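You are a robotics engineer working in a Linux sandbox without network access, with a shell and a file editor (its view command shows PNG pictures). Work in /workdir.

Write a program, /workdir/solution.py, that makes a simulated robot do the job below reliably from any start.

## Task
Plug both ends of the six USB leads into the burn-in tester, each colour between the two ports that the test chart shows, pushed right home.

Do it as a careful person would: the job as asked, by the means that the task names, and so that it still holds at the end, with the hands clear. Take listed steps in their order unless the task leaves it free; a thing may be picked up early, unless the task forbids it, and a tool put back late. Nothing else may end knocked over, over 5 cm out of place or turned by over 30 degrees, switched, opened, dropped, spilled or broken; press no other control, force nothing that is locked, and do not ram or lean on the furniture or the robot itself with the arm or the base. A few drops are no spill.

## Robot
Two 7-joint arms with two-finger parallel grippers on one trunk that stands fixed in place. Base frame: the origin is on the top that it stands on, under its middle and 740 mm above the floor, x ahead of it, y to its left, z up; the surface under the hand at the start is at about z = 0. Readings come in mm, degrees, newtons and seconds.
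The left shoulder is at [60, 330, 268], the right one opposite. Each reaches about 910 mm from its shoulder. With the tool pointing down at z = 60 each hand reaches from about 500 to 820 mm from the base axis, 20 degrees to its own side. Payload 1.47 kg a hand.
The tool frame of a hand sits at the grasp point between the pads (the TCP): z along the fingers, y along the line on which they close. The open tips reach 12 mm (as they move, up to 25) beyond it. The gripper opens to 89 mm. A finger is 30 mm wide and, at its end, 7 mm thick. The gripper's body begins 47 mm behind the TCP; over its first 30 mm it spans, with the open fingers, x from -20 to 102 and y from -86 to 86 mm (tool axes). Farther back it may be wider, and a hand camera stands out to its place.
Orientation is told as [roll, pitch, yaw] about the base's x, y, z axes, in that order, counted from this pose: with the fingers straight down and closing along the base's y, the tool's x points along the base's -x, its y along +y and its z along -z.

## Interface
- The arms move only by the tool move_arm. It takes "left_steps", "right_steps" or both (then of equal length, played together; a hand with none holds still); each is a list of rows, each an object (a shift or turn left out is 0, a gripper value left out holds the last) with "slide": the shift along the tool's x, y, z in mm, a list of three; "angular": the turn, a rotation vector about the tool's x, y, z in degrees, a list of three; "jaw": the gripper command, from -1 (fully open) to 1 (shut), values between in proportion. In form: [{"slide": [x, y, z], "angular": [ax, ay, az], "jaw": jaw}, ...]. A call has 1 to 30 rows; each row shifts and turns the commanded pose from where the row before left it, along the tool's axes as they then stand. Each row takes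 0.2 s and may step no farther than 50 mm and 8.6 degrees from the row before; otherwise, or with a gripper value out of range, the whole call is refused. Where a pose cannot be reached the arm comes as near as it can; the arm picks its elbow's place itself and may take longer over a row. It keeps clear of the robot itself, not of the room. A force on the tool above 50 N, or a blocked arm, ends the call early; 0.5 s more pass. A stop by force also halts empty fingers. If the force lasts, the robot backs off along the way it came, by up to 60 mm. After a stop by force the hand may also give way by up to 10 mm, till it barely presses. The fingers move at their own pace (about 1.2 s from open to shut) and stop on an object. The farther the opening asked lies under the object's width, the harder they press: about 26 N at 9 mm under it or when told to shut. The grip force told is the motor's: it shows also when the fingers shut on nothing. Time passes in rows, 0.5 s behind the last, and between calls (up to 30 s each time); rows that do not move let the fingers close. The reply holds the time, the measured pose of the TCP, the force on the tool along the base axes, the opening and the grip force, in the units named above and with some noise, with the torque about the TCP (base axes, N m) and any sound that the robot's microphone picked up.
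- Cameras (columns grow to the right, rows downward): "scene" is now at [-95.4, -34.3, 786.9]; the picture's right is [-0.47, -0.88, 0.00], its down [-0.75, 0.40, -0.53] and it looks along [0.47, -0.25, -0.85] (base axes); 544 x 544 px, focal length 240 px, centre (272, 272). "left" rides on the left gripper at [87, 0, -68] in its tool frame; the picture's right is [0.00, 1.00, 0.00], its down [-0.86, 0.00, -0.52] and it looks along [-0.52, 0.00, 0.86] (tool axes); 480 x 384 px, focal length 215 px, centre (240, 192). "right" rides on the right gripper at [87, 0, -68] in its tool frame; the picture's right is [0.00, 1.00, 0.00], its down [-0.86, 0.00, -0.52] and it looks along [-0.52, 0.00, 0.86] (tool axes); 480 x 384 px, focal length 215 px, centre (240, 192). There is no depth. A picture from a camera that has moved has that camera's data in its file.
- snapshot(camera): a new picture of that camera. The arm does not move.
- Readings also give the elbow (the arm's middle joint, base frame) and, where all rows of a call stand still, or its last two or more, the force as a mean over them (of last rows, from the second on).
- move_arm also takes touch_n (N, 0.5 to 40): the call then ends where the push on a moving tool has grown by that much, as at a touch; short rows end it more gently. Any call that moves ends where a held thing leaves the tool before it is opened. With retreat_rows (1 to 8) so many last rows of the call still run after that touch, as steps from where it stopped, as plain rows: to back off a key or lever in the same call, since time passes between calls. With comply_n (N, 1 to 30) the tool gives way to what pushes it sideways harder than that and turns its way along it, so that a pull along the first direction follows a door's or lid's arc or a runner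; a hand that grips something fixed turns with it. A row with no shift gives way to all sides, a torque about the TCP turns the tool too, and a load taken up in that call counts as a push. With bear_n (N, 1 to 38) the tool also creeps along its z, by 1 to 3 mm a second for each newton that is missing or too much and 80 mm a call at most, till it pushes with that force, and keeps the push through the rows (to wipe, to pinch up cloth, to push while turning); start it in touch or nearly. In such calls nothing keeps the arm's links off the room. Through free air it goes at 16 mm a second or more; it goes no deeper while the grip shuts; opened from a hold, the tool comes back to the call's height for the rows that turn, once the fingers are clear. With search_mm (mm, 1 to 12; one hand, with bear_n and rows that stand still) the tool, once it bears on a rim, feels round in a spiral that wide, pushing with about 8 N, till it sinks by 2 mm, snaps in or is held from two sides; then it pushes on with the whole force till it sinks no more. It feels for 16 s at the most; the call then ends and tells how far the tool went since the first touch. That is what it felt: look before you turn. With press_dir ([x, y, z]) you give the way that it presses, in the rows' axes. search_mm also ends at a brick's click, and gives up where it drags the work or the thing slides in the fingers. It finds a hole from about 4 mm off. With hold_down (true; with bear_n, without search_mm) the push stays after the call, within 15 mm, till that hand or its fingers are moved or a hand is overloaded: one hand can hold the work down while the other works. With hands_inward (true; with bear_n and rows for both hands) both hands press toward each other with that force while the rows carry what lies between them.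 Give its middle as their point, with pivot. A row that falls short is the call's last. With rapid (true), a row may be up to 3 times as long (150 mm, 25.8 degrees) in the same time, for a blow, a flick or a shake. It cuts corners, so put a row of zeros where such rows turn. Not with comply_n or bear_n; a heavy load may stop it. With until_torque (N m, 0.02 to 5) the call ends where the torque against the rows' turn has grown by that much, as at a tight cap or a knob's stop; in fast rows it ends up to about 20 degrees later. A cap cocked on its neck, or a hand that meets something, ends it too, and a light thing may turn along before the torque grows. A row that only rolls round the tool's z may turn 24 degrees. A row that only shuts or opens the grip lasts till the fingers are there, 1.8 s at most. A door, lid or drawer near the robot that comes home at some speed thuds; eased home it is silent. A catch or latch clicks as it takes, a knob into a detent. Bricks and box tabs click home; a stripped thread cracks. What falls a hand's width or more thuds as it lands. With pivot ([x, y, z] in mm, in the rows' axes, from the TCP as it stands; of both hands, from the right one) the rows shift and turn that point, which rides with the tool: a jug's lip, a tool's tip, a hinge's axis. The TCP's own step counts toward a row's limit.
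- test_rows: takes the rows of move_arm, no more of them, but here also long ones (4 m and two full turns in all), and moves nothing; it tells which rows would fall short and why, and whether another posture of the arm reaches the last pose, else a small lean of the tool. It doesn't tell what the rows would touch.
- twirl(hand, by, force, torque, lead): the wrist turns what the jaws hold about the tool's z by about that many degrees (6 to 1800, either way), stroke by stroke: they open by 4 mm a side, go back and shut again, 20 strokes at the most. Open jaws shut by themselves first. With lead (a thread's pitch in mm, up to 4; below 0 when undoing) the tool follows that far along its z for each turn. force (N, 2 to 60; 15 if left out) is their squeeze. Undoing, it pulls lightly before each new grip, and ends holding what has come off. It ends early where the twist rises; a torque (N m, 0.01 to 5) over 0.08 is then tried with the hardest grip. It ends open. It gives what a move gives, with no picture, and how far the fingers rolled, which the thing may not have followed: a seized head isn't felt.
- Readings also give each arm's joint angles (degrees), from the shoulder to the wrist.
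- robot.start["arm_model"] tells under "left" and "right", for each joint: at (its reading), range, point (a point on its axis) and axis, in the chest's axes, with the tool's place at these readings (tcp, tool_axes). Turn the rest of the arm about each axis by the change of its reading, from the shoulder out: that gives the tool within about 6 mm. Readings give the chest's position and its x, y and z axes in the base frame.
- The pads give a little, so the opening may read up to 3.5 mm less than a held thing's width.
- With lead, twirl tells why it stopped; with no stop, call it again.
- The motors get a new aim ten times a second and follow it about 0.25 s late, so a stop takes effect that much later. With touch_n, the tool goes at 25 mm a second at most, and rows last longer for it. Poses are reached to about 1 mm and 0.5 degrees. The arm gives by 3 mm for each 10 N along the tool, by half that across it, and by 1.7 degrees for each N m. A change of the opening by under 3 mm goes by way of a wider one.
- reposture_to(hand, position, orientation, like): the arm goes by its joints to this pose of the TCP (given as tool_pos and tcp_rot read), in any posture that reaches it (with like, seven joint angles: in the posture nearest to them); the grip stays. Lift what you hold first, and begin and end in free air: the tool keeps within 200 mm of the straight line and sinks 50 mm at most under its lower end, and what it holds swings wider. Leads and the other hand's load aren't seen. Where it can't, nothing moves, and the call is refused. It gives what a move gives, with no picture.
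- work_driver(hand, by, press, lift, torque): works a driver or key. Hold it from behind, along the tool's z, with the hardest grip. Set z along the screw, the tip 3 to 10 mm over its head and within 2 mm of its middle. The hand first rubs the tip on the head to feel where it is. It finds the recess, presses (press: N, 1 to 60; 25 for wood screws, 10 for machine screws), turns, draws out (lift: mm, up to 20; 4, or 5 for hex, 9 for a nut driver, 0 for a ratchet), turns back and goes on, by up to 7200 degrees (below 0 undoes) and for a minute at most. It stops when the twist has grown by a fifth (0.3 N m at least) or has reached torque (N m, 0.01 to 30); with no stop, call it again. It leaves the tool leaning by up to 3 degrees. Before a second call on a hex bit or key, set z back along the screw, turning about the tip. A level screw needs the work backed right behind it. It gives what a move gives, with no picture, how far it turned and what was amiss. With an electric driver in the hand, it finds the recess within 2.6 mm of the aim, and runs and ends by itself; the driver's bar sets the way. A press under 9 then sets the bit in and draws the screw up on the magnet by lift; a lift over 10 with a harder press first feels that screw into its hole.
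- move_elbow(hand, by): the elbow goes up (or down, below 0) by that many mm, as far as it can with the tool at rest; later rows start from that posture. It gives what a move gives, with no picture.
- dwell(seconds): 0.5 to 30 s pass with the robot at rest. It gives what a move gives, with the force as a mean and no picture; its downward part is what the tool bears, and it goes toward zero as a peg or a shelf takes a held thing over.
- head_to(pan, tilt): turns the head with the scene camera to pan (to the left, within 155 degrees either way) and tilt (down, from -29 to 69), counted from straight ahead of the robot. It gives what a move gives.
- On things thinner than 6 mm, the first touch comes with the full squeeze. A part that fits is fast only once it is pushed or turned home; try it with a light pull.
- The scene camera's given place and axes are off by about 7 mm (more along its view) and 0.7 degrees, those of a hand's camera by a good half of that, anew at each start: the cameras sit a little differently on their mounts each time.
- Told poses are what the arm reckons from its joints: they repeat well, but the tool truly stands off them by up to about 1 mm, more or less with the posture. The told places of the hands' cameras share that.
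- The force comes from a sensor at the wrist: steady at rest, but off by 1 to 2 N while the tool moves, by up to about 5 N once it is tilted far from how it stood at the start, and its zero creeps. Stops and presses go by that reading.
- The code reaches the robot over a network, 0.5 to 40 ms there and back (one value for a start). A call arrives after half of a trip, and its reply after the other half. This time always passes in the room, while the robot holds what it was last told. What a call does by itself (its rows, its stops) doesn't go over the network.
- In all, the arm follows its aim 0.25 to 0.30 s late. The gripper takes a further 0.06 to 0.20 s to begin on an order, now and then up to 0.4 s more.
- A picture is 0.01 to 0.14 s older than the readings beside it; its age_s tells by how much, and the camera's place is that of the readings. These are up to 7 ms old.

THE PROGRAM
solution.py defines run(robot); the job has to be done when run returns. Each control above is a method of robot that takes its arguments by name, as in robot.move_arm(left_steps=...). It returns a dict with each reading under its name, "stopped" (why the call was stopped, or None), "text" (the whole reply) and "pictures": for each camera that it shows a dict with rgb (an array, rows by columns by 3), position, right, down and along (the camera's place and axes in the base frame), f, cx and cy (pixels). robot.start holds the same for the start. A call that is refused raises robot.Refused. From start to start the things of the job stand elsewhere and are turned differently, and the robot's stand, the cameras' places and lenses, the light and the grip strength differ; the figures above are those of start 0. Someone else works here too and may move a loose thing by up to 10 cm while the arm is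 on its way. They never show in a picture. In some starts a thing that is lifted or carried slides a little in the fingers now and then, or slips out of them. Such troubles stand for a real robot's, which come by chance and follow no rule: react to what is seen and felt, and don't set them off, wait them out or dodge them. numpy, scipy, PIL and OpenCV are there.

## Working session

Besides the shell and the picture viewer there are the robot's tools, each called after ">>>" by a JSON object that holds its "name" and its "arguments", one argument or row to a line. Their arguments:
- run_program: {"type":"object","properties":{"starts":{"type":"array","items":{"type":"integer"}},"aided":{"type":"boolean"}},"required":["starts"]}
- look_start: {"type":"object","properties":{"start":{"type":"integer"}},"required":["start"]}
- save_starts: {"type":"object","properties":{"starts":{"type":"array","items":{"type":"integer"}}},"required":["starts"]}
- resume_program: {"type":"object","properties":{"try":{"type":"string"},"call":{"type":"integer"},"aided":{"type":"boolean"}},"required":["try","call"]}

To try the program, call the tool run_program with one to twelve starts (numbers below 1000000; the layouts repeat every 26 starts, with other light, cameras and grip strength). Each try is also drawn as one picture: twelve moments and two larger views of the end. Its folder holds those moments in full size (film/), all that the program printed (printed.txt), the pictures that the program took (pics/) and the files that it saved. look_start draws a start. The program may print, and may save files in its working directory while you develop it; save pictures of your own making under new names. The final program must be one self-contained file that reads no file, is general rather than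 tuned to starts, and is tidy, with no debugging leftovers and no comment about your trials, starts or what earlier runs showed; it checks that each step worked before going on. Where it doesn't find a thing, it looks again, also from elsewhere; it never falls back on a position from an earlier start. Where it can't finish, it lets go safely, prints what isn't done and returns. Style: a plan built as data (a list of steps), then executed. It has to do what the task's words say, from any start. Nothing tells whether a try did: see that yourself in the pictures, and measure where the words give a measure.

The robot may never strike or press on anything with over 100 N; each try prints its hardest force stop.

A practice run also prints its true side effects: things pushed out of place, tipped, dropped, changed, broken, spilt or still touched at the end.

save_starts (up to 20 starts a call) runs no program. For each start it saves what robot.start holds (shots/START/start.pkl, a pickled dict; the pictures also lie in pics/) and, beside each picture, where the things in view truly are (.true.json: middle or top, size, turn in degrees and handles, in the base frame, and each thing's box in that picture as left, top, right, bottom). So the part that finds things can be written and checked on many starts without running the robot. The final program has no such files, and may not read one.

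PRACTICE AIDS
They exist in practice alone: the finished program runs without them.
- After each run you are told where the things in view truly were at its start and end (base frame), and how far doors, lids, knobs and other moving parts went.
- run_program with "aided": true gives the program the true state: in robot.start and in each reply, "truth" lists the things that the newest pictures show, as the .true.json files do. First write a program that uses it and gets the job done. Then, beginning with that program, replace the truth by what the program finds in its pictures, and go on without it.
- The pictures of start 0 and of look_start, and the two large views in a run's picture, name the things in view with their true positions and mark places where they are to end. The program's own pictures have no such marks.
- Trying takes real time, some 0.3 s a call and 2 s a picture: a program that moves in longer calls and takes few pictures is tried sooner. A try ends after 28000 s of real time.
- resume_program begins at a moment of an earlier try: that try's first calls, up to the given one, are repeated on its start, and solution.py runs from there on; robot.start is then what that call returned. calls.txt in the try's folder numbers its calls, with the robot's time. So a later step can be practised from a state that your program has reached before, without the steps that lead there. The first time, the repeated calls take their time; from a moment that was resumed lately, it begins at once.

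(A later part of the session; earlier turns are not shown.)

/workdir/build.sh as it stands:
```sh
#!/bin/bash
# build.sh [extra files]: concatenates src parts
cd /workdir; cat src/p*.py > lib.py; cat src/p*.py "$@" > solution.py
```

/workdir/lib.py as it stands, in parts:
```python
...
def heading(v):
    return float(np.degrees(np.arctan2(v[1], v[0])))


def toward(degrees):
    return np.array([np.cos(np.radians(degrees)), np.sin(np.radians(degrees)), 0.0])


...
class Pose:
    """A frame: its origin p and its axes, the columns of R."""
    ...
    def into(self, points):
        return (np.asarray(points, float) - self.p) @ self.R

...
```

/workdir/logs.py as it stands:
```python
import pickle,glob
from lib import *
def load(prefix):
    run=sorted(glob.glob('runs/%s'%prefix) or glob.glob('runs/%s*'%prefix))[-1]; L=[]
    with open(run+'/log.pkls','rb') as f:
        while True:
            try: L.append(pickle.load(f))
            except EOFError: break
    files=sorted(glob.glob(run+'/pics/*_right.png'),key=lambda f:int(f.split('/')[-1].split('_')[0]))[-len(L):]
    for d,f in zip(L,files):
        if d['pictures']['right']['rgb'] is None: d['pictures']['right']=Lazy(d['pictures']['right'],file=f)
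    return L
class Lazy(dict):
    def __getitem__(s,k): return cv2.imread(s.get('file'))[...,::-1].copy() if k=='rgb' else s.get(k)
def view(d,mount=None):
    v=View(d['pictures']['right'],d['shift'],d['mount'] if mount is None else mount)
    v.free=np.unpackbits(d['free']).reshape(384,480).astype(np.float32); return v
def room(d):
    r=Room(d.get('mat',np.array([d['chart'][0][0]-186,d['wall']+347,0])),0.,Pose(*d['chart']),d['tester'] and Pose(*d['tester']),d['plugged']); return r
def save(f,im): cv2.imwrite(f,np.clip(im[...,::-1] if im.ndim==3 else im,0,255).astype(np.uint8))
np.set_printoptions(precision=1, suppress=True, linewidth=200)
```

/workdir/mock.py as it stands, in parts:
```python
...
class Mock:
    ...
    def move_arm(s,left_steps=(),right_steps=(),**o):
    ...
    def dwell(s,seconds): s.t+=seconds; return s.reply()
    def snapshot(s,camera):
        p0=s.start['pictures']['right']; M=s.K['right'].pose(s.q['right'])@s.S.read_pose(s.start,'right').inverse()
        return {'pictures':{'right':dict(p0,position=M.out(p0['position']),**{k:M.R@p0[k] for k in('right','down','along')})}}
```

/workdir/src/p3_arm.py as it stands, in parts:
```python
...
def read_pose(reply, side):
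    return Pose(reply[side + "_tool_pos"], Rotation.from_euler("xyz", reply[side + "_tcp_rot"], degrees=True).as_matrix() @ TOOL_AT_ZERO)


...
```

>>> {"name": "run_program", "arguments": {
  "starts": [132,135,138,144,145,148,149,151,152,153,154,155],
  "aided": true
}}

```text
start 132: the program ran to its end; ended at 1409 s after 814 calls; force stops 0; side effects: none; picture: runs/036_start132/film.png
truly, at the start (base frame, mm): red usb lead middle [384.0, -17.0, 2.0]; red wide plug middle [526.0, -16.0, 4.0], turned -89.0 degrees; red slim plug middle [244.0, -18.0, 4.0], turned -89.0 degrees; yellow usb lead middle [302.0, -399.0, 2.0]; yellow wide plug middle [442.0, -421.0, 4.0], turned -95.0 degrees; green usb lead middle [389.0, 91.0, 2.0]; green wide plug middle [531.0, 98.0, 4.0], turned -87.0 degrees; green slim plug middle [250.0, 83.0, 4.0], turned -87.0 degrees; blue usb lead middle [377.0, -439.0, 2.0]; blue wide plug middle [519.0, -437.0, 4.0], turned -89.0 degrees; white usb lead middle [285.0, -40.0, 4.0]; white wide plug middle [406.0, 31.0, 4.0], turned -55.0 degrees; white slim plug middle [152.0, -79.0, 4.0], turned -82.0 degrees; black usb lead middle [358.0, -391.0, 4.0]; black wide plug middle [499.0, -374.0, 4.0], turned -84.0 degrees; plug-in lamp holder middle [445.0, 149.0, 39.0], turned -90.0 degrees
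truly, at the end (base frame, mm): red usb lead middle [449.0, -150.0, 125.0]; red wide plug middle [460.0, -115.0, 57.0], turned 73.0 degrees; red slim plug middle [392.0, -174.0, 58.0], turned -106.0 degrees; yellow usb lead middle [446.0, -142.0, 128.0]; yellow wide plug middle [449.0, -152.0, 57.0], turned -106.0 degrees; yellow slim plug middle [414.0, -101.0, 58.0], turned -108.0 degrees; green usb lead middle [419.0, -226.0, 131.0]; green wide plug middle [439.0, -188.0, 57.0], turned -108.0 degrees; green slim plug middle [371.0, -247.0, 58.0], turned -106.0 degrees; blue usb lead middle [433.0, -182.0, 130.0]; blue wide plug middle [428.0, -224.0, 57.0], turned -106.0 degrees; blue slim plug middle [403.0, -138.0, 58.0], turned -108.0 degrees; white usb lead middle [402.0, -287.0, 131.0]; white wide plug middle [418.0, -261.0, 57.0], turned -105.0 degrees; white slim plug middle [360.0, -284.0, 58.0], turned -106.0 degrees; black usb lead middle [411.0, -235.0, 96.0]

start 135: the program ran to its end; ended at 1521 s after 898 calls; force stops 0; side effects: none; picture: runs/036_start135/film.png
truly, at the start (base frame, mm): red usb lead middle [388.0, -238.0, 2.0]; red wide plug middle [527.0, -266.0, 4.0], turned -101.0 degrees; red slim plug middle [251.0, -210.0, 4.0], turned -102.0 degrees; yellow usb lead middle [272.0, -535.0, 2.0]; yellow wide plug middle [412.0, -543.0, 4.0], turned -85.0 degrees; yellow slim plug middle [135.0, -516.0, 4.0], turned -94.0 degrees; green usb lead middle [297.0, -108.0, 2.0]; green wide plug middle [439.0, -102.0, 4.0], turned -88.0 degrees; blue usb lead middle [398.0, -608.0, 2.0]; blue wide plug middle [540.0, -604.0, 4.0], turned -88.0 degrees; blue slim plug middle [258.0, -612.0, 4.0], turned -88.0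 degrees; white usb lead middle [286.0, -173.0, 2.0]; white wide plug middle [425.0, -139.0, 4.0], turned -76.0 degrees; black usb lead middle [359.0, -521.0, 3.0]; black wide plug middle [499.0, -497.0, 4.0], turned -82.0 degrees; black slim plug middle [221.0, -544.0, 4.0], turned -82.0 degrees
truly, at the end (base frame, mm): red usb lead middle [405.0, -230.0, 2.0]; red wide plug middle [531.0, -276.0, 5.0], turned -110.0 degrees; red slim plug middle [285.0, -239.0, 4.0], turned -63.0 degrees; yellow usb lead middle [385.0, -257.0, 136.0]; yellow wide plug middle [404.0, -270.0, 58.0], turned -74.0 degrees; yellow slim plug middle [346.0, -247.0, 58.0], turned -75.0 degrees; green usb lead middle [426.0, -363.0, 89.0]; green wide plug middle [414.0, -307.0, 58.0], turned -75.0 degrees; green slim plug middle [389.0, -393.0, 58.0], turned -72.0 degrees; blue usb lead middle [405.0, -300.0, 128.0]; blue wide plug middle [425.0, -343.0, 58.0], turned -73.0 degrees; blue slim plug middle [357.0, -284.0, 58.0], turned -74.0 degrees; white usb lead middle [433.0, -409.0, 133.0]; white wide plug middle [435.0, -380.0, 58.0], turned -74.0 degrees; white slim plug middle [399.0, -430.0, 58.0], turned -73.0 degrees; black usb lead middle [430.0, -368.0, 128.0]
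red lead: get the tester out of the way: there is no place for the tester 612
red lead: get the tester out of the way: there is no place for the tester 642
red lead: get the tester out of the way: there is no place for the tester 671
red lead: get the tester out of the way: there is no place for the tester 700
red lead: get the tester out of the way: there is no place for the tester 729
red lead: get the tester out of the way: there is no place for the tester 758
red lead: get the tester out of the way: there is no place for the tester 787
red lead: get the tester out of the way: there is no place for the tester 816
red lead: get the tester out of the way: there is no place for the tester 845
Not done: the red lead is not plugged in at both ends.

start 138: the program ran to its end; ended at 1214 s after 701 calls; force stops 1, the hardest at 50 N; side effects: none; picture: runs/036_start138/film.png
truly, at the start (base frame, mm): red usb lead middle [236.0, -124.0, 2.0]; red wide plug middle [379.0, -128.0, 4.0], turned -92.0 degrees; red slim plug middle [97.0, -119.0, 4.0], turned -92.0 degrees; green usb lead middle [287.0, -29.0, 2.0]; green wide plug middle [430.0, -30.0, 4.0], turned -91.0 degrees; green slim plug middle [148.0, -27.0, 4.0], turned -91.0 degrees; blue usb lead middle [378.0, -549.0, 2.0]; blue wide plug middle [520.0, -556.0, 4.0], turned -91.0 degrees; white usb lead middle [381.0, -72.0, 2.0]; white wide plug middle [522.0, -51.0, 4.0], turned -82.0 degrees; white slim plug middle [243.0, -92.0, 4.0], turned -82.0 degrees; black usb lead middle [241.0, -385.0, 2.0]; black wide plug middle [382.0, -365.0, 5.0], turned -82.0 degrees; test chart middle [567.0, -306.0, 133.0], turned -88.0 degrees; small round bulb middle [415.0, 49.0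, 44.0], turned -90.0 degrees; plug-in lamp holder middle [345.0, 49.0, 39.0], turned -90.0 degrees
truly, at the end (base frame, mm): red usb lead middle [272.0, -248.0, 74.0]; red wide plug middle [282.0, -211.0, 57.0], turned -83.0 degrees; red slim plug middle [242.0, -293.0, 58.0], turned -82.0 degrees; yellow usb lead middle [275.0, -227.0, 132.0]; yellow wide plug middle [286.0, -249.0, 57.0], turned -84.0 degrees; yellow slim plug middle [234.0, -217.0, 58.0], turned -85.0 degrees; green usb lead middle [295.0, -333.0, 124.0]; green wide plug middle [290.0, -287.0, 57.0], turned -83.0 degrees; green slim plug middle [250.0, -368.0, 58.0], turned -84.0 degrees; blue usb lead middle [282.0, -286.0, 129.0]; blue wide plug middle [294.0, -325.0, 57.0], turned -85.0 degrees; blue slim plug middle [238.0, -254.0, 58.0], turned -86.0 degrees; white usb lead middle [299.0, -390.0, 105.0]; white wide plug middle [298.0, -363.0, 57.0], turned -85.0 degrees; white slim plug middle [254.0, -406.0, 58.0], turned -83.0 degrees; black usb lead middle [289.0, -368.0, 128.0]
  STOP 1122 move_arm stopped in row 14 (left hand): the force on the tool passed its limit at 50 N (the readings are from after the stop); the commanded pose is now the me [274.0, -363.0, 34.8] [20, -8, -40, 161, 8, 48, -32] [-2.8, -10.8, -1.2]
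put the tester back: the hands lost the tester 663

start 144: the program ran to its end; ended at 2187 s after 1344 calls; force stops 0; side effects: none; picture: runs/036_start144/film.png
truly, at the start (base frame, mm): red usb lead middle [335.0, -251.0, 2.0]; red wide plug middle [477.0, -255.0, 5.0], turned -91.0 degrees; red slim plug middle [195.0, -247.0, 4.0], turned -92.0 degrees; yellow usb lead middle [339.0, -544.0, 2.0]; yellow wide plug middle [482.0, -543.0, 4.0], turned -90.0 degrees; green usb lead middle [396.0, -72.0, 2.0]; green wide plug middle [539.0, -73.0, 4.0], turned -91.0 degrees; green slim plug middle [257.0, -70.0, 4.0], turned -91.0 degrees; blue usb lead middle [227.0, -623.0, 2.0]; blue wide plug middle [369.0, -613.0, 4.0], turned -86.0 degrees; white usb lead middle [396.0, -121.0, 2.0]; white wide plug middle [539.0, -116.0, 4.0], turned -88.0 degrees; white slim plug middle [257.0, -126.0, 4.0], turned -88.0 degrees; black usb lead middle [333.0, -411.0, 2.0]; black wide plug middle [471.0, -447.0, 4.0], turned -105.0 degrees; plug-in lamp holder middle [395.0, -1.0, 39.0], turned -90.0 degrees
truly, at the end (base frame, mm): red usb lead middle [359.0, -266.0, 132.0]; red wide plug middle [388.0, -249.0, 57.0], turned -110.0 degrees; red slim plug middle [316.0, -304.0, 58.0], turned -108.0 degrees; yellow usb lead middle [393.0, -253.0, 112.0]; yellow wide plug middle [375.0, -284.0, 57.0], turned 70.0 degrees; yellow slim plug middle [343.0, -232.0, 58.0], turned -111.0 degrees; green usb lead middle [331.0, -360.0, 132.0]; green wide plug middle [362.0, -320.0, 57.0], turned -109.0 degrees; green slim plug middle [290.0, -375.0, 58.0], turned -109.0 degrees; blue usb lead middle [358.0, -314.0, 129.0]; blue wide plug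 middle [349.0, -356.0, 57.0], turned -111.0 degrees; blue slim plug middle [330.0, -268.0, 58.0], turned -112.0 degrees; white usb lead middle [317.0, -407.0, 134.0]; white wide plug middle [336.0, -392.0, 57.0], turned -109.0 degrees; white slim plug middle [277.0, -411.0, 58.0], turned -108.0 degrees; black usb lead middle [339.0, -377.0, 124.0]
yellow lead: push the slim plug home: the slim plug does not go in 220
green lead: push the wide plug home: the wide plug does not go in 335
black lead: bring the slim plug within reach: the lead is caught 568
black lead: get the tester out of the way: there is no place for the tester 598
yellow lead: take the hanging wide plug: the hanging plug is not to be seen 798
yellow lead: take the hanging wide plug: the hanging plug is not to be seen 809
black lead: get the tester out of the way: there is no place for the tester 850
yellow lead: take the hanging wide plug: the fingers missed the wide plug 935
yellow lead: take the hanging wide plug: the fingers missed the wide plug 956
yellow lead: take the hanging wide plug: the fingers missed the wide plug 977
  STOP 1987 move_arm stopped in row 4 (right hand): the held thing left the tool; the commanded pose is now the measured one [412.6, -212.2, 79.2] [6, 15, 4, 124, 14, 68, 21] [-0.1, 0.1, -0.1]
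yellow lead: push the wide plug home: the wide plug slipped out 1223
yellow lead: get the tester out of the way: the lead is not to be seen 1296

start 145: the program ran to its end; ended at 2246 s after 1289 calls; force stops 0; side effects: none; picture: runs/036_start145/film.png
truly, at the start (base frame, mm): red usb lead middle [250.0, -293.0, 2.0]; red wide plug middle [384.0, -342.0, 4.0], turned -110.0 degrees; red slim plug middle [119.0, -245.0, 4.0], turned -110.0 degrees; yellow wide plug middle [284.0, -541.0, 5.0], turned -75.0 degrees; green usb lead middle [218.0, -54.0, 2.0]; green wide plug middle [356.0, -90.0, 4.0], turned -105.0 degrees; blue usb lead middle [265.0, -572.0, 3.0]; blue wide plug middle [404.0, -596.0, 4.0], turned -102.0 degrees; white usb lead middle [252.0, -213.0, 2.0]; white wide plug middle [388.0, -253.0, 4.0], turned -105.0 degrees; white slim plug middle [118.0, -173.0, 4.0], turned -106.0 degrees; black wide plug middle [348.0, -505.0, 4.0], turned -109.0 degrees; test chart middle [569.0, -349.0, 133.0], turned -89.0 degrees; small round bulb middle [415.0, -1.0, 44.0], turned -90.0 degrees; plug-in lamp holder middle [345.0, -1.0, 39.0], turned -90.0 degrees; heat guard middle [275.0, -1.0, 24.0], turned -90.0 degrees
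truly, at the end (base frame, mm): red usb lead middle [262.0, -215.0, 3.0]; red wide plug middle [373.0, -271.0, 4.0], turned -151.0 degrees; red slim plug middle [134.0, -249.0, 4.0], turned -67.0 degrees; yellow usb lead middle [275.0, -251.0, 133.0]; yellow wide plug middle [288.0, -275.0, 58.0], turned -83.0 degrees; yellow slim plug middle [235.0, -243.0, 59.0], turned -83.0 degrees; green usb lead middle [292.0, -355.0, 129.0]; green wide plug middle [292.0, -312.0, 58.0], turned -82.0 degrees; green slim plug middle [254.0, -394.0, 58.0], turned -82.0 degrees; blue usb lead middle [285.0, -310.0, 129.0]; blue wide plug middle [297.0, -350.0, 57.0], turned -83.0 degrees; blue slim plug middle [240.0, -281.0, 58.0], turned -84.0 degrees; white usb lead middle [268.0, -215.0, 4.0]; white wide plug middle [399.0, -253.0, 5.0], turned -112.0 degrees; white slim plug middle [135.0, -193.0, 4.0], turned -91.0 degrees; black usb lead middle [296.0, -382.0, 130.0]
black lead: bring the slim plug within reach: the lead is caught 81
green lead: pick it up: the slim plug is not where it was 396
red lead: bring the slim plug within reach: the arm fell short of its way 565
red lead: bring the slim plug within reach: the arm fell short of its way 611
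white lead: get the tester out of the way: there is no place for the tester 647
white lead: get the tester out of the way: there is no place for the tester 681
red lead: bring the slim plug within reach: the arm fell short of its way 724
red lead: bring the slim plug within reach: the arm fell short of its way 773
white lead: get the tester out of the way: there is no place for the tester 812
white lead: get the tester out of the way: there is no place for the tester 844
red lead: bring the slim plug within reach: the arm fell short of its way 884
red lead: bring the slim plug within reach: the arm fell short of its way 929
white lead: get the tester out of the way: there is no place for the tester 967
white lead: get the tester out of the way: there is no place for the tester 1000
red lead: bring the slim plug within reach: the arm fell short of its way 1040
red lead: bring the slim plug within reach: the arm fell short of its way 1092
white lead: get the tester out of the way: there is no place for the tester 1129
white lead: get the tester out of the way: there is no place for the tester 1163
red lead: bring the slim plug within reach: the arm fell short of its way 1206
white lead: get the tester out of the way: there is no place for the tester 1243
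Not done: the red lead is not plugged in at both ends.
Not done: the white lead is not plugged in at both ends.

start 148: the program ran to its end; ended at 1839 s after 962 calls; force stops 11, the hardest at 50 N; side effects: none; picture: runs/036_start148/film.png
truly, at the start (base frame, mm): red usb lead middle [254.0, -179.0, 2.0]; red wide plug middle [391.0, -139.0, 4.0], turned -74.0 degrees; red slim plug middle [120.0, -219.0, 4.0], turned -74.0 degrees; yellow usb lead middle [246.0, -441.0, 2.0]; yellow wide plug middle [381.0, -486.0, 4.0], turned -108.0 degrees; green usb lead middle [264.0, -10.0, 2.0]; green wide plug middle [398.0, -56.0, 4.0], turned -109.0 degrees; green slim plug middle [132.0, 35.0, 4.0], turned -109.0 degrees; blue usb lead middle [268.0, -568.0, 2.0]; blue wide plug middle [407.0, -598.0, 4.0], turned -102.0 degrees; white usb lead middle [243.0, -97.0, 2.0]; white wide plug middle [386.0, -93.0, 4.0], turned -88.0 degrees; white slim plug middle [104.0, -102.0, 4.0], turned -88.0 degrees; black usb lead middle [328.0, -373.0, 2.0]; black wide plug middle [470.0, -382.0, 4.0], turned -94.0 degrees; black slim plug middle [189.0, -364.0, 4.0], turned -94.0 degrees
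truly, at the end (base frame, mm): red usb lead middle [333.0, -255.0, 120.0]; red wide plug middle [317.0, -210.0, 57.0], turned -72.0 degrees; red slim plug middle [293.0, -296.0, 58.0], turned -71.0 degrees; yellow usb lead middle [314.0, -227.0, 133.0]; yellow wide plug middle [328.0, -246.0, 57.0], turned -73.0 degrees; yellow slim plug middle [271.0, -223.0, 58.0], turned -74.0 degrees; green usb lead middle [353.0, -328.0, 125.0]; green wide plug middle [339.0, -282.0, 57.0], turned -71.0 degrees; green slim plug middle [315.0, -369.0, 58.0], turned -71.0 degrees; blue usb lead middle [329.0, -279.0, 130.0]; blue wide plug middle [351.0, -319.0, 57.0], turned -75.0 degrees; blue slim plug middle [282.0, -260.0, 58.0], turned -74.0 degrees; white usb lead middle [350.0, -375.0, 135.0]; white wide plug middle [362.0, -355.0, 57.0], turned -73.0 degrees; white slim plug middle [326.0, -406.0, 58.0], turned -72.0 degrees; black usb lead middle [352.0, -348.0, 127.0]
nded pose is now the me [345.8, -357.3, 37.4] [-8, 4, -4, 147, 14, 51, -38] [-2.3, -12.6, -1.7]
put the tester back: the hands lost the tester 763
  STOP 1398 move_arm stopped in row 5 (left hand): the force on the tool passed its limit at 50 N (the readings are from after the stop); the commanded pose is now the mea [346.8, -356.2, 39.5] [-14, 4, 2, 147, 14, 51, -38] [-0.7, -2.1, -0.7]
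put the tester back: the hands lost the tester 786
  STOP 1447 move_arm stopped in row 6 (left hand): the force on the tool passed its limit at 50 N (the readings are from after the stop); the commanded pose is now the mea [346.6, -357.4, 38.2] [-13, 4, 1, 147, 14, 51, -38] [-0.1, -1.8, -1.3]
put the tester back: the hands lost the tester 804
  STOP 1497 move_arm stopped in row 14 (left hand): the force on the tool passed its limit at 50 N (the readings are from after the stop); the commanded pose is now the me [347.9, -375.6, 38.8] [-13, 5, -2, 146, 12, 52, -40] [-1.8, -7.1, -1.6]
put the tester back: the hands lost the tester 824
  STOP 1547 move_arm stopped in row 14 (left hand): the force on the tool passed its limit at 50 N (the readings are from after the stop); the commanded pose is now the me [350.4, -390.6, 38.2] [-16, 6, -1, 145, 11, 52, -41] [-1.0, -5.4, -1.6]
put the tester back: the hands lost the tester 844
  STOP 1598 move_arm stopped in row 14 (left hand): the force on the tool passed its limit at 50 N (the readings are from after the stop); the commanded pose is now the me [350.3, -403.8, 38.3] [-16, 7, -4, 144, 10, 53, -42] [-1.0, -4.5, -1.8]
put the tester back: the hands lost the tester 864
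  STOP 1648 move_arm stopped in row 13 (left hand): the force on the tool passed its limit at 50 N (the readings are from after the stop); the commanded pose is now the me [351.6, -411.3, 38.6] [-20, 7, 0, 143, 10, 53, -43] [-0.5, -1.9, -0.9]
put the tester back: the hands lost the tester 884
  STOP 1697 move_arm stopped in row 7 (left hand): the force on the tool passed its limit at 50 N (the readings are from after the stop); the commanded pose is now the mea [352.4, -413.7, 39.3] [-23, 7, 2, 142, 9, 54, -43] [-0.6, -1.3, -1.1]
put the tester back: the hands lost the tester 904
  STOP 1746 move_arm stopped in row 9 (left hand): the force on the tool passed its limit at 50 N (the readings are from after the stop); the commanded pose is now the mea [353.5, -418.8, 38.8] [-21, 8, 0, 142, 9, 53, -43] [-0.3, -1.2, -1.0]
put the tester back: the hands lost the tester 924

start 149: the program ran to its end; ended at 1608 s after 909 calls; force stops 0; side effects: none; picture: runs/036_start149/film.png
truly, at the start (base frame, mm): red usb lead middle [319.0, -332.0, 2.0]; red wide plug middle [462.0, -333.0, 5.0], turned -90.0 degrees; red slim plug middle [180.0, -332.0, 4.0], turned -90.0 degrees; yellow usb lead middle [390.0, -614.0, 2.0]; yellow wide plug middle [532.0, -606.0, 4.0], turned -87.0 degrees; yellow slim plug middle [251.0, -621.0, 4.0], turned -87.0 degrees; green usb lead middle [272.0, -210.0, 3.0]; green wide plug middle [414.0, -207.0, 5.0], turned -90.0 degrees; green slim plug middle [132.0, -215.0, 4.0], turned -88.0 degrees; blue usb lead middle [281.0, -593.0, 2.0]; blue wide plug middle [423.0, -579.0, 4.0], turned -84.0 degrees; blue slim plug middle [143.0, -606.0, 4.0], turned -84.0 degrees; white usb lead middle [318.0, -223.0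, 2.0]; white wide plug middle [447.0, -161.0, 4.0], turned -65.0 degrees; white slim plug middle [192.0, -282.0, 4.0], turned -65.0 degrees; black usb lead middle [345.0, -448.0, 2.0]
truly, at the end (base frame, mm): red usb lead middle [328.0, -398.0, 2.0]; red wide plug middle [461.0, -380.0, 5.0], turned -63.0 degrees; red slim plug middle [201.0, -350.0, 4.0], turned -123.0 degrees; yellow usb lead middle [387.0, -336.0, 136.0]; yellow wide plug middle [403.0, -354.0, 57.0], turned -95.0 degrees; yellow slim plug middle [359.0, -310.0, 58.0], turned -98.0 degrees; green usb lead middle [381.0, -450.0, 86.0]; green wide plug middle [398.0, -392.0, 58.0], turned -96.0 degrees; green slim plug middle [341.0, -461.0, 60.0], turned -99.0 degrees; blue usb lead middle [393.0, -384.0, 130.0]; blue wide plug middle [393.0, -429.0, 58.0], turned -99.0 degrees; blue slim plug middle [355.0, -348.0, 58.0], turned -99.0 degrees; white usb lead middle [371.0, -481.0, 137.0]; white wide plug middle [389.0, -467.0, 58.0], turned -97.0 degrees; white slim plug middle [336.0, -500.0, 61.0], turned -96.0 degrees; black usb lead middle [386.0, -446.0, 126.0]
green lead: pick it up: the arm has no room for it 135
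red lead: get the tester out of the way: there is no place for the tester 622
red lead: get the tester out of the way: there is no place for the tester 654
red lead: get the tester out of the way: there is no place for the tester 684
red lead: get the tester out of the way: there is no place for the tester 714
red lead: get the tester out of the way: there is no place for the tester 744
red lead: get the tester out of the way: there is no place for the tester 774
red lead: get the tester out of the way: there is no place for the tester 803
red lead: get the tester out of the way: there is no place for the tester 833
red lead: get the tester out of the way: there is no place for the tester 863
Not done: the red lead is not plugged in at both ends.

start 151: the program ran to its end; ended at 1165 s after 698 calls; force stops 0; side effects: none; picture: runs/036_start151/film.png
truly, at the start (base frame, mm): red usb lead middle [292.0, -106.0, 3.0]; red wide plug middle [426.0, -60.0, 5.0], turned -73.0 degrees; red slim plug middle [161.0, -152.0, 4.0], turned -71.0 degrees; yellow usb lead middle [320.0, -479.0, 2.0]; yellow wide plug middle [462.0, -485.0, 4.0], turned -92.0 degrees; green usb lead middle [371.0, -94.0, 2.0]; green wide plug middle [502.0, -38.0, 4.0], turned -69.0 degrees; green slim plug middle [245.0, -152.0, 4.0], turned -66.0 degrees; blue usb lead middle [460.0, -586.0, 2.0]; blue wide plug middle [602.0, -596.0, 4.0], turned -94.0 degrees; blue slim plug middle [321.0, -576.0, 4.0], turned -94.0 degrees; white usb lead middle [431.0, -83.0, 3.0]; white wide plug middle [572.0, -98.0, 4.0], turned -96.0 degrees; white slim plug middle [292.0, -68.0, 4.0], turned -96.0 degrees; black usb lead middle [253.0, -457.0, 2.0]; black wide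 plug middle [395.0, -471.0, 4.0], turned -96.0 degrees
truly, at the end (base frame, mm): red usb lead middle [372.0, -236.0, 129.0]; red wide plug middle [383.0, -194.0, 57.0], turned -96.0 degrees; red slim plug middle [327.0, -265.0, 58.0], turned -94.0 degrees; yellow usb lead middle [381.0, -196.0, 124.0]; yellow wide plug middle [379.0, -232.0, 57.0], turned -96.0 degrees; yellow slim plug middle [335.0, -189.0, 58.0], turned -96.0 degrees; green usb lead middle [356.0, -305.0, 133.0]; green wide plug middle [375.0, -270.0, 57.0], turned -95.0 degrees; green slim plug middle [319.0, -340.0, 58.0], turned -95.0 degrees; blue usb lead middle [366.0, -266.0, 131.0]; blue wide plug middle [371.0, -308.0, 57.0], turned -96.0 degrees; blue slim plug middle [331.0, -227.0, 58.0], turned -97.0 degrees; white usb lead middle [354.0, -365.0, 133.0]; white wide plug middle [367.0, -345.0, 57.0], turned -97.0 degrees; white slim plug middle [314.0, -378.0, 58.0], turned -96.0 degrees; black usb lead middle [360.0, -340.0, 129.0]
black lead: push the wide plug home: the wide plug does not go in 173
black lead: get the tester out of the way: the lead is not to be seen 682

start 152: the program ran to its end; ended at 1094 s after 713 calls; force stops 0; side effects: lt blue c is still touched; picture: runs/036_start152/film.png
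truly, at the start (base frame, mm): red usb lead middle [251.0, -225.0, 2.0]; red wide plug middle [392.0, -207.0, 4.0], turned -83.0 degrees; yellow usb lead middle [269.0, -546.0, 2.0]; yellow wide plug middle [398.0, -605.0, 4.0], turned -114.0 degrees; yellow slim plug middle [142.0, -489.0, 4.0], turned -114.0 degrees; green usb lead middle [333.0, -114.0, 2.0]; green wide plug middle [473.0, -137.0, 4.0], turned -99.0 degrees; blue usb lead middle [307.0, -691.0, 2.0]; blue wide plug middle [449.0, -701.0, 4.0], turned -94.0 degrees; blue slim plug middle [168.0, -681.0, 4.0], turned -94.0 degrees; white usb lead middle [385.0, -184.0, 2.0]; white wide plug middle [525.0, -210.0, 4.0], turned -100.0 degrees; white slim plug middle [248.0, -159.0, 4.0], turned -100.0 degrees; black usb lead middle [244.0, -593.0, 4.0]; black wide plug middle [382.0, -559.0, 5.0], turned -77.0 degrees; black slim plug middle [109.0, -629.0, 4.0], turned -75.0 degrees
truly, at the end (base frame, mm): red usb lead middle [384.0, -368.0, 88.0]; red wide plug middle [406.0, -325.0, 57.0], turned -120.0 degrees; yellow usb lead middle [390.0, -332.0, 133.0]; green usb lead middle [341.0, -431.0, 128.0]; green wide plug middle [368.0, -391.0, 57.0], turned -120.0 degrees; blue usb lead middle [405.0, -403.0, 362.0]; blue slim plug middle [354.0, -422.0, 444.0], turned -69.0 degrees; white usb lead middle [311.0, -465.0, 133.0]; white wide plug middle [329.0, -456.0, 57.0], turned -119.0 degrees; black usb lead middle [329.0, -447.0, 128.0]; burn-in tester middle [337.0, -395.0, 25.0], turned -120.0 degrees
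of reach) 655
blue lead: move the left arm aside: the left arm fell short of its way (out of reach) 657
blue lead: move the left arm aside: the left arm fell short of its way (out of reach) 659
blue lead: move the left arm aside: the left arm fell short of its way (out of reach) 661
blue lead: move the left arm aside: the left arm fell short of its way (out of reach) 663
blue lead: move the left arm aside: the left arm fell short of its way (out of reach) 665
blue lead: move the left arm aside: the left arm fell short of its way (out of reach) 667
blue lead: move the left arm aside: the left arm fell short of its way (out of reach) 669
blue lead: move the left arm aside: the left arm fell short of its way (out of reach) 671
blue lead: move the left arm aside: the left arm fell short of its way (out of reach) 673
blue lead: move the left arm aside: the left arm fell short of its way (out of reach) 675
blue lead: move the left arm aside: the left arm fell short of its way (out of reach) 677
blue lead: move the left arm aside: the left arm fell short of its way (out of reach) 679
blue lead: move the left arm aside: the left arm fell short of its way (out of reach) 681
blue lead: move the left arm aside: the left arm fell short of its way (out of reach) 683
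blue lead: move the left arm aside: the left arm fell short of its way (out of reach) 685
blue lead: move the left arm aside: the left arm fell short of its way (out of reach) 687
blue lead: move the left arm aside: the left arm fell short of its way (out of reach) 689
blue lead: move the left arm aside: the left arm fell short of its way (out of reach) 691
blue lead: move the left arm aside: the left arm fell short of its way (out of reach) 693
blue lead: move the left arm aside: the left arm fell short of its way (out of reach) 695
blue lead: move the left arm aside: the left arm fell short of its way (out of reach) 697
blue lead: move the left arm aside: the left arm fell short of its way (out of reach) 699
blue lead: move the left arm aside: the left arm fell short of its way (out of reach) 701
blue lead: move the left arm aside: the left arm fell short of its way (out of reach) 703
blue lead: move the left arm aside: the left arm fell short of its way (out of reach) 705
blue lead: move the left arm aside: the left arm fell short of its way (out of reach) 707
blue lead: move the left arm aside: the left arm fell short of its way (out of reach) 709
Not done: the blue lead is not plugged in at both ends.

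start 153: the program ran to its end; ended at 974 s after 589 calls; force stops 0; side effects: none; picture: runs/036_start153/film.png
truly, at the start (base frame, mm): red usb lead middle [349.0, -143.0, 2.0]; red wide plug middle [490.0, -118.0, 4.0], turned -80.0 degrees; red slim plug middle [212.0, -166.0, 4.0], turned -80.0 degrees; yellow usb lead middle [303.0, -467.0, 4.0]; yellow wide plug middle [433.0, -511.0, 4.0], turned -93.0 degrees; green usb lead middle [439.0, 1.0, 2.0]; green wide plug middle [582.0, 5.0, 4.0], turned -88.0 degrees; green slim plug middle [300.0, -3.0, 4.0], turned -88.0 degrees; blue usb lead middle [387.0, -530.0, 2.0]; blue wide plug middle [529.0, -529.0, 4.0], turned -90.0 degrees; blue slim plug middle [247.0, -531.0, 4.0], turned -90.0 degrees; white usb lead middle [361.0, -56.0, 2.0]; white wide plug middle [504.0, -61.0, 4.0], turned -92.0 degrees; black usb lead middle [291.0, -444.0, 2.0]; black wide plug middle [433.0, -451.0, 4.0], turned -100.0 degrees; plug-in lamp holder middle [445.0, 49.0, 39.0], turned -90.0 degrees
truly, at the end (base frame, mm): red usb lead middle [399.0, -247.0, 75.0]; red wide plug middle [380.0, -194.0, 57.0], turned -73.0 degrees; red slim plug middle [357.0, -281.0, 58.0], turned -74.0 degrees; yellow usb lead middle [376.0, -212.0, 133.0]; yellow wide plug middle [392.0, -230.0, 57.0], turned -74.0 degrees; yellow slim plug middle [334.0, -208.0, 58.0], turned -74.0 degrees; green usb lead middle [407.0, -308.0, 132.0]; green wide plug middle [403.0, -266.0, 58.0], turned -72.0 degrees; green slim plug middle [379.0, -353.0, 58.0], turned -72.0 degrees; blue usb lead middle [393.0, -261.0, 129.0]; blue wide plug middle [413.0, -303.0, 57.0], turned -74.0 degrees; blue slim plug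 middle [345.0, -244.0, 58.0], turned -74.0 degrees; white usb lead middle [421.0, -364.0, 133.0]; white wide plug middle [425.0, -340.0, 57.0], turned -73.0 degrees; white slim plug middle [389.0, -390.0, 58.0], turned -73.0 degrees; black usb lead middle [416.0, -323.0, 96.0]

start 154: the program ran to its end; ended at 1020 s after 606 calls; force stops 0; side effects: none; picture: runs/036_start154/film.png
truly, at the start (base frame, mm): red usb lead middle [249.0, 29.0, 2.0]; red wide plug middle [385.0, -15.0, 4.0], turned -108.0 degrees; red slim plug middle [117.0, 72.0, 4.0], turned -108.0 degrees; yellow usb lead middle [339.0, -358.0, 2.0]; yellow wide plug middle [482.0, -353.0, 4.0], turned -89.0 degrees; green usb lead middle [319.0, 110.0, 2.0]; green wide plug middle [461.0, 115.0, 4.0], turned -88.0 degrees; green slim plug middle [180.0, 105.0, 4.0], turned -88.0 degrees; blue usb lead middle [361.0, -425.0, 2.0]; blue wide plug middle [503.0, -431.0, 4.0], turned -92.0 degrees; white usb lead middle [430.0, 88.0, 2.0]; white wide plug middle [572.0, 91.0, 4.0], turned -89.0 degrees; white slim plug middle [290.0, 85.0, 4.0], turned -89.0 degrees; black usb lead middle [285.0, -359.0, 4.0]; black wide plug middle [421.0, -402.0, 4.0], turned -109.0 degrees; plug-in lamp holder middle [395.0, 199.0, 39.0], turned -90.0 degrees
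truly, at the end (base frame, mm): red usb lead middle [307.0, -92.0, 78.0]; red wide plug middle [304.0, -39.0, 57.0], turned -90.0 degrees; red slim plug middle [256.0, -115.0, 58.0], turned -91.0 degrees; yellow usb lead middle [299.0, -37.0, 119.0]; yellow wide plug middle [304.0, -77.0, 57.0], turned -90.0 degrees; yellow slim plug middle [256.0, -39.0, 58.0], turned -89.0 degrees; green usb lead middle [294.0, -154.0, 131.0]; green wide plug middle [304.0, -115.0, 57.0], turned -89.0 degrees; green slim plug middle [256.0, -191.0, 58.0], turned -89.0 degrees; blue usb lead middle [301.0, -113.0, 128.0]; blue wide plug middle [304.0, -153.0, 57.0], turned -90.0 degrees; blue slim plug middle [256.0, -77.0, 58.0], turned -90.0 degrees; white usb lead middle [299.0, -212.0, 131.0]; white wide plug middle [304.0, -191.0, 57.0], turned -91.0 degrees; white slim plug middle [256.0, -229.0, 58.0], turned -89.0 degrees; black usb lead middle [296.0, -194.0, 119.0]
  REPOSTURE off [-14. -44.   3. 160.   7. -26. -94.] [-46. -45.  11. 156. -45. -34. -42.]
  REPOSTURE off [-14. -44.   3. 160.   7. -26. -94.] [-46. -45.  12. 156. -45. -33. -42.]
  REPOSTURE off [-14. -44.   3. 160.   7. -26. -94.] [-46. -45.  11. 156. -44. -33. -42.]

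start 155: the program ran to its end; ended at 1415 s after 904 calls; force stops 0; side effects: none; picture: runs/036_start155/film.png
truly, at the start (base frame, mm): red usb lead middle [257.0, -195.0, 2.0]; red wide plug middle [399.0, -181.0, 4.0], turned -84.0 degrees; red slim plug middle [119.0, -208.0, 4.0], turned -84.0 degrees; yellow usb lead middle [163.0, -577.0, 2.0]; yellow wide plug middle [305.0, -582.0, 4.0], turned -91.0 degrees; green usb lead middle [171.0, -123.0, 2.0]; green wide plug middle [303.0, -72.0, 4.0], turned -70.0 degrees; green slim plug middle [39.0, -167.0, 4.0], turned -73.0 degrees; blue usb lead middle [252.0, -592.0, 2.0]; blue wide plug middle [395.0, -587.0, 4.0], turned -88.0 degrees; blue slim plug middle [113.0, -597.0, 4.0], turned -88.0 degrees; white usb lead middle [233.0, -114.0, 4.0]; white wide plug middle [374.0, -126.0, 4.0], turned -90.0 degrees; white slim plug middle [95.0, -100.0, 4.0], turned -93.0 degrees; black wide plug middle [350.0, -509.0, 4.0], turned -100.0 degrees; test chart middle [558.0, -387.0, 133.0], turned -90.0 degrees
truly, at the end (base frame, mm): red usb lead middle [305.0, -304.0, 81.0]; red wide plug middle [287.0, -250.0, 57.0], turned -70.0 degrees; red slim plug middle [266.0, -337.0, 58.0], turned -72.0 degrees; yellow usb lead middle [290.0, -267.0, 129.0]; yellow wide plug middle [299.0, -286.0, 57.0], turned -70.0 degrees; yellow slim plug middle [241.0, -265.0, 58.0], turned -71.0 degrees; green usb lead middle [324.0, -371.0, 127.0]; green wide plug middle [311.0, -322.0, 57.0], turned -71.0 degrees; green slim plug middle [290.0, -409.0, 58.0], turned -71.0 degrees; blue usb lead middle [303.0, -321.0, 129.0]; blue wide plug middle [324.0, -358.0, 57.0], turned -71.0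 degrees; blue slim plug middle [254.0, -301.0, 58.0], turned -71.0 degrees; white usb lead middle [328.0, -415.0, 134.0]; white wide plug middle [336.0, -394.0, 57.0], turned -71.0 degrees; white slim plug middle [302.0, -446.0, 58.0], turned -70.0 degrees; black usb lead middle [210.0, -484.0, 2.0]
black lead: bring the slim plug within reach: the arm has no room for it 596
black lead: bring the slim plug within reach: the arm has no room for it 632
black lead: bring the slim plug within reach: the arm has no room for it 668
black lead: bring the slim plug within reach: the arm has no room for it 702
black lead: bring the slim plug within reach: the arm has no room for it 734
black lead: bring the slim plug within reach: the arm has no room for it 769
black lead: bring the slim plug within reach: the arm has no room for it 805
black lead: bring the slim plug within reach: the arm has no room for it 840
black lead: bring the slim plug within reach: the arm has no room for it 881
Not done: the black lead is not plugged in at both ends.
```

```bash
cd /workdir; export OMP_NUM_THREADS=1 OPENBLAS_NUM_THREADS=1; cat > t_ride.py <<'E'
import logs,sys
from logs import *
run,c=sys.argv[1:3]; L=load(run); last=None; S={}
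for i,d in enumerate(L):
    if d['tester'] is None: continue
    T=Pose(*d['tester']); tt={t['name']:t['centre'] for t in d['truth'] or [] if c in t['name']}; S.update(tt)
    if len(tt)>=2:
        P=np.array([S.get(c+k,(0,0,0)) for k in(' slim plug',' usb lead',' wide plug')]); now=np.r_[P.ravel(),T.p]
        if P[1,2]<15 and (last is None or np.abs(now-last).max()>6): print(i,d['tag'][-22:],'T',T.p[:2].round(),round(heading(T.R[:,0])),P[:,:2].astype(int).tolist(),'u',T.into(P)[:,:2].astype(int).tolist()); last=now
E
for r in 135 149 145; do echo == $r; grep "^slid\|^  \[" runs/036_start$r/notes.txt | cut -c1-90; python t_ride.py 036_start$r red; done; python t_ride.py 036_start145 white; echo; grep "^slid\|^  \[" runs/036_start148/notes.txt | cut -c1-70 | head -24
```

```text
== 135
slide [  29. -101.   -1.] [ True False] (20, 4, -15)
  [-0.  0.] [-3.  9.] [-29.  25.] 0.0 
  [-1.  0.] [ 0. -0.] [-30.  25.] -0.1 
  [ 0. -1.] [-2.  6.] [-41.  28.] -0.5 
  [ 1. -1.] [ 2. -3.] [-36.  22.] -0.4 
slid [-0.5 -1.8  0.7] 1
slide [ -2. -43.  -0.] [ True False] (20, 4, -15)
  [1. 1.] [-5.  9.] [-35.  25.] 0.0 
  [1. 1.] [-0.  4.] [-32.  26.] -0.2 
  [2. 1.] [2. 6.] [-40.  32.] -0.1 
  [2. 1.] [ 2. -0.] [-37.  26.] 0.0 
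slid [ 0.7 -1.2  0.3] 0
slide [-24. 145.   0.] [False  True] (20, 4, -15)
  [1. 2.] [-3.  7.] [-33.  26.] 0.0 
  [1. 2.] [-1.  3.] [-33.  25.] -0.1 
  [-0.  5.] [-4.  9.] [-25.  37.] 0.1 
  [0. 2.] [1. 5.] [-22.  33.] 0.3 
  [-1.  4.] [-5.  9.] [-24.  36.] 0.3 
  [-0.  3.] [1. 6.] [-23.  34.] 0.2 
slid [-2.4  0.3 -0.2] 0
1 measure the tester 19 T [ 395. -334.] -75 [[251, -210], [388, -238], [527, -266]] u [[-156, -107], [-94, 17], [-31, 144]]
73 ter out of the way 919 T [ 423. -433.] -74 [[304, -250], [421, -307], [540, -271]] u [[-208, -62], [-121, 33], [-122, 157]]
82 er out of the way 1014 T [ 421. -479.] -73 [[321, -274], [423, -343], [524, -295]] u [[-224, -36], [-129, 41], [-146, 151]]
166 t the tester back 1506 T [ 397. -333.] -74 [[285, -239], [405, -230], [531, -276]] u [[-121, -80], [-95, 37], [-15, 144]]
== 149
slide [-12. 134.   0.] [False  True] (4, 20, -15)
  [0. 1.] [-1.  5.] [-26.  27.] 0.0 
  [1. 1.] [-1. -1.] [-28.  25.] -0.1 
  [-2.  3.] [-7.  6.] [-24.  33.] 0.1 
  [-2.  2.] [1. 3.] [-23.  30.] 0.5 
slid [-0.5  8.4 -1.4] 1
slide [ -28. -223.    2.] [ True False] (20, 4, -15)
  [0. 0.] [2. 2.] [-25.  30.] 0.0 
  [0. 0.] [-1. -0.] [-26.  30.] 0.0 
  [3. 1.] [1. 6.] [-38.  27.] -1.2 
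  [3. 0.] [ 2. -3.] [-34.  21.] -1.1 
  [4. 1.] [4. 4.] [-39.  22.] -1.5 
  [4. 0.] [ 4. -2.] [-38.  19.] -1.4 
slid [ 4.1 -1.5 -2.8] 1
slide [33. 93.  2.] [False  True] (20, 4, -15)
  [0. 1.] [-2.  8.] [-31.  28.] 0.0 
  [0. 1.] [-1.  1.] [-33.  27.] -0.1 
  [-2.  4.] [-3.  4.] [-26.  35.] -0.2 
  [-2.  4.] [ 1. -2.] [-24.  34.] -0.2 
slid [ 0.5  0.5 -1. ] 1
1 measure the tester 19 T [ 363. -410.] -93 [[180, -332], [319, -332], [462, -333]] u [[-68, -187], [-75, -48], [-82, 94]]
48 e lead: pick it up 502 T [ 372. -409.] -92 [[180, -332], [319, -332], [462, -333]] u [[-68, -195], [-74, -56], [-79, 86]]
64 ter out of the way 830 T [ 361. -272.] -98 [[184, -332], [323, -326], [465, -328]] u [[83, -167], [58, -30], [41, 110]]
80 er out of the way 1080 T [ 338. -498.] -97 [[200, -348], [324, -401], [452, -377]] u [[-131, -155], [-94, -26], [-134, 97]]
164 t the tester back 1593 T [ 372. -408.] -97 [[201, -350], [328, -398], [461, -380]] u [[-37, -176], [-4, -44], [-37, 85]]
== 145
slide [  -5. -135.   -1.] [ True False] (20, 4, -15)
  [-0.  2.] [1. 5.] [-25.  29.] 0.0 
  [-0.  1.] [-2.  0.] [-28.  29.] -0.0 
  [2. 1.] [-7.  6.] [-44.  28.] -1.1 
  [3. 1.] [ 4. -2.] [-32.  21.] -1.0 
slid [-1.1  0.5  0.2] 1
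slide [  5. 133.   0.] [False  True] (20, 4, -15)
  [-0.  1.] [-4.  7.] [-33.  27.] 0.0 
  [0. 1.] [-1.  3.] [-31.  27.] 0.1 
  [-1.  6.] [-9.  7.] [-25.  40.] 0.1 
  [-1.  2.] [1. 7.] [-25.  34.] 0.3 
slid [ 1.3  0.7 -0.3] 2
1 measure the tester 19 T [ 272. -334.] -84 [[119, -245], [250, -293], [384, -342]] u [[-104, -142], [-43, -17], [19, 110]]
58 n lead: pick it up 637 T [ 264. -332.] -86 [[119, -245], [250, -293], [384, -342]] u [[-97, -137], [-39, -10], [19, 119]]
64 ter out of the way 658 T [ 270. -333.] -86 [[119, -245], [250, -293], [384, -342]] u [[-98, -144], [-41, -17], [17, 112]]
78 ter out of the way 890 T [ 264. -465.] -86 [[129, -253], [250, -317], [388, -343]] u [[-221, -119], [-148, -3], [-112, 132]]
243 t the tester back 2232 T [ 271. -333.] -85 [[134, -249], [262, -215], [373, -271]] u [[-96, -128], [-118, 2], [-52, 107]]
1 measure the tester 19 T [ 272. -334.] -84 [[118, -173], [252, -213], [388, -253]] u [[-176, -136], [-122, -7], [-68, 123]]
58 n lead: pick it up 637 T [ 264. -332.] -86 [[119, -173], [252, -214], [388, -252]] u [[-168, -132], [-117, -2], [-69, 129]]
64 ter out of the way 658 T [ 270. -333.] -86 [[119, -173], [252, -214], [388, -252]] u [[-170, -139], [-119, -9], [-72, 123]]
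78 ter out of the way 890 T [ 264. -465.] -86 [[174, -230], [262, -326], [368, -315]] u [[-240, -72], [-138, 8], [-141, 114]]
243 t the tester back 2232 T [ 271. -333.] -85 [[135, -193], [268, -215], [399, -253]] u [[-151, -122], [-117, 8], [-67, 135]]

slide [ -9. 118.  -1.] [False  True] (20, 20, -15)
  [1. 1.] [-0.  6.] [-28.  30.] 0.0 
  [1. 0.] [-0.  2.] [-28.  31.] 0.2 
  [-1.  4.] [-10.   6.] [-24.  42.] 0.2 
  [-1. -0.] [4. 9.] [-25.  30.] 0.2 
slid [-1.7 -0.8  0.9] 1
slide [  10. -119.    0.] [False False] (20, 20, -15)
  [0. 0.] [ 2. 10.] [-22.  30.] 0.0 
  [0. 0.] [-1. -5.] [-24.  29.] 0.0 
  [ 0. -0.] [-1.  0.] [-2. -1.] 1.0 stopped in row 5 (left hand): the 
slide [   9. -119.    0.] [False False] (20, 20, -15)
  [-0.  0.] [2. 6.] [-20.  29.] 0.0 
  [-0.  0.] [-2. -2.] [-22.  29.] 0.1 
  [-1. -0.] [-0. -0.] [0. 3.] 2.6 stopped in row 12 (left hand): the f
slide [   7. -109.    0.] [False False] (20, 20, -15)
  [0. 0.] [1. 8.] [-20.  29.] 0.0 
  [0. 0.] [-0. -1.] [-22.  29.] 0.0 
  [-1. -2.] [-0.  1.] [-0. 10.] 4.3 stopped in row 14 (left hand): the
slide [  6. -91.   0.] [False False] (20, 20, -15)
  [0. 1.] [0. 8.] [-21.  26.] 0.0 
  [0. 1.] [-0. -2.] [-22.  25.] 0.1 
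  [1. 0.] [-2. -1.] [-3. -3.] 1.1 stopped in row 5 (left hand): the fo
slide [  5. -91.   0.] [False False] (20, 20, -15)
  [0. 1.] [2. 8.] [-21.  31.] 0.0 
```

```bash
cd /workdir && grep -n "hands_inward" runs/036_start135/trace.txt | head -4 | cut -d: -f2- | sed -E 's/red lead.*hands_inward//' | cut -c1-260; grep -n "hands_inward" runs/036_start135/calls.txt | head -2 | cut -c1-120; grep -h "^slide" runs/035_start104/notes.txt; cat > exp.py <<'E'
def run(robot):
    R=[robot.dwell(seconds=.5)]; along=toward(-74.); T={}
    def bear(rows,n=30):
        steps={s+'_steps':[{'slide':(r[i]@read_pose(R[0],s).R).tolist()} for r in rows] for i,s in enumerate(('left','right'))}
        d=R[0]=robot.move_arm(**steps,bear_n=n,hands_inward=True); show(d)
    def show(d):
        for t in robot.snapshot(camera='scene').get('truth',[]): T[t['name']]=t
        t=T.get('burn-in tester',{})
        print(d['left_tool_pos'],d['left_tcp_rot'],d['left_wrist_force'],d['right_tool_pos'],d['right_wrist_force'],t.get('centre'),t.get('tilt'),t.get('foot_top_z'),T.get('red usb lead',{}).get('centre'),(d['stopped'] or '')[:60])
    show(R[0]); both=np.array([along,along]); L=np.array([1,0])[:,None]
    bear([2.4*both]*3)
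    bear([both+L*(3*Z+.5*along)]*5)
    bear([L*(3*Z+.5*along)]*5)
    bear([3*both]*8)
    bear([3*both]*8)
    bear([3*both]*8)
    robot.snapshot(camera='left'); robot.snapshot(camera='right')
E
./build.sh exp.py
```

```text
535 886.5 ': 1.0} -> [439.1, -461.1, 41.4] [-3.2, -14.7, -163.5] q [29, 22, -46, 130, 14, 50, -43] F [8.2, -26.3, -8.1] w 0.0 L [359.0, -201.7, 45.4] [-11.1, 27.5, 2.6] 0.0 [43, 34, 17, 111, -11, 20, 82]   
536 887.9 ': 1.0} -> [439.2, -461.1, 41.2] [-3.3, -14.8, -163.5] q [29, 22, -46, 130, 14, 50, -43] F [5.5, -27.4, 1.7] w 0.0 L [359.1, -201.8, 45.2] [-10.9, 28.2, -0.3] 0.0 [43, 34, 18, 111, -11, 21, 82]   
537 894.5 ': 1.0} -> [468.0, -560.7, 40.1] [-2.7, -14.6, -163.5] q [14, 33, -43, 116, 17, 54, -55] F [8.4, -29.8, -4.4] w 0.0 L [383.1, -303.2, 46.2] [-17.0, 37.8, 2.3] 0.0 [51, 51, 15, 79, -11, 37, 83]   
538 895.8 ': 1.0} -> [468.1, -560.8, 40.0] [-3.1, -14.6, -163.4] q [13, 33, -43, 115, 17, 54, -55] F [5.5, -25.1, 4.2] w 0.0 L [383.1, -303.3, 46.7] [-15.4, 32.9, -1.8] 0.0 [51, 51, 15, 79, -11, 37, 83]   
slide [-20. 120.   0.] [False  True] (4, 20, -15)
slide [ -19. -239.    1.] [ True False] (4, 4, -15)
slide [ 35. 121.   1.] [False False] (20, 4, -15)
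```

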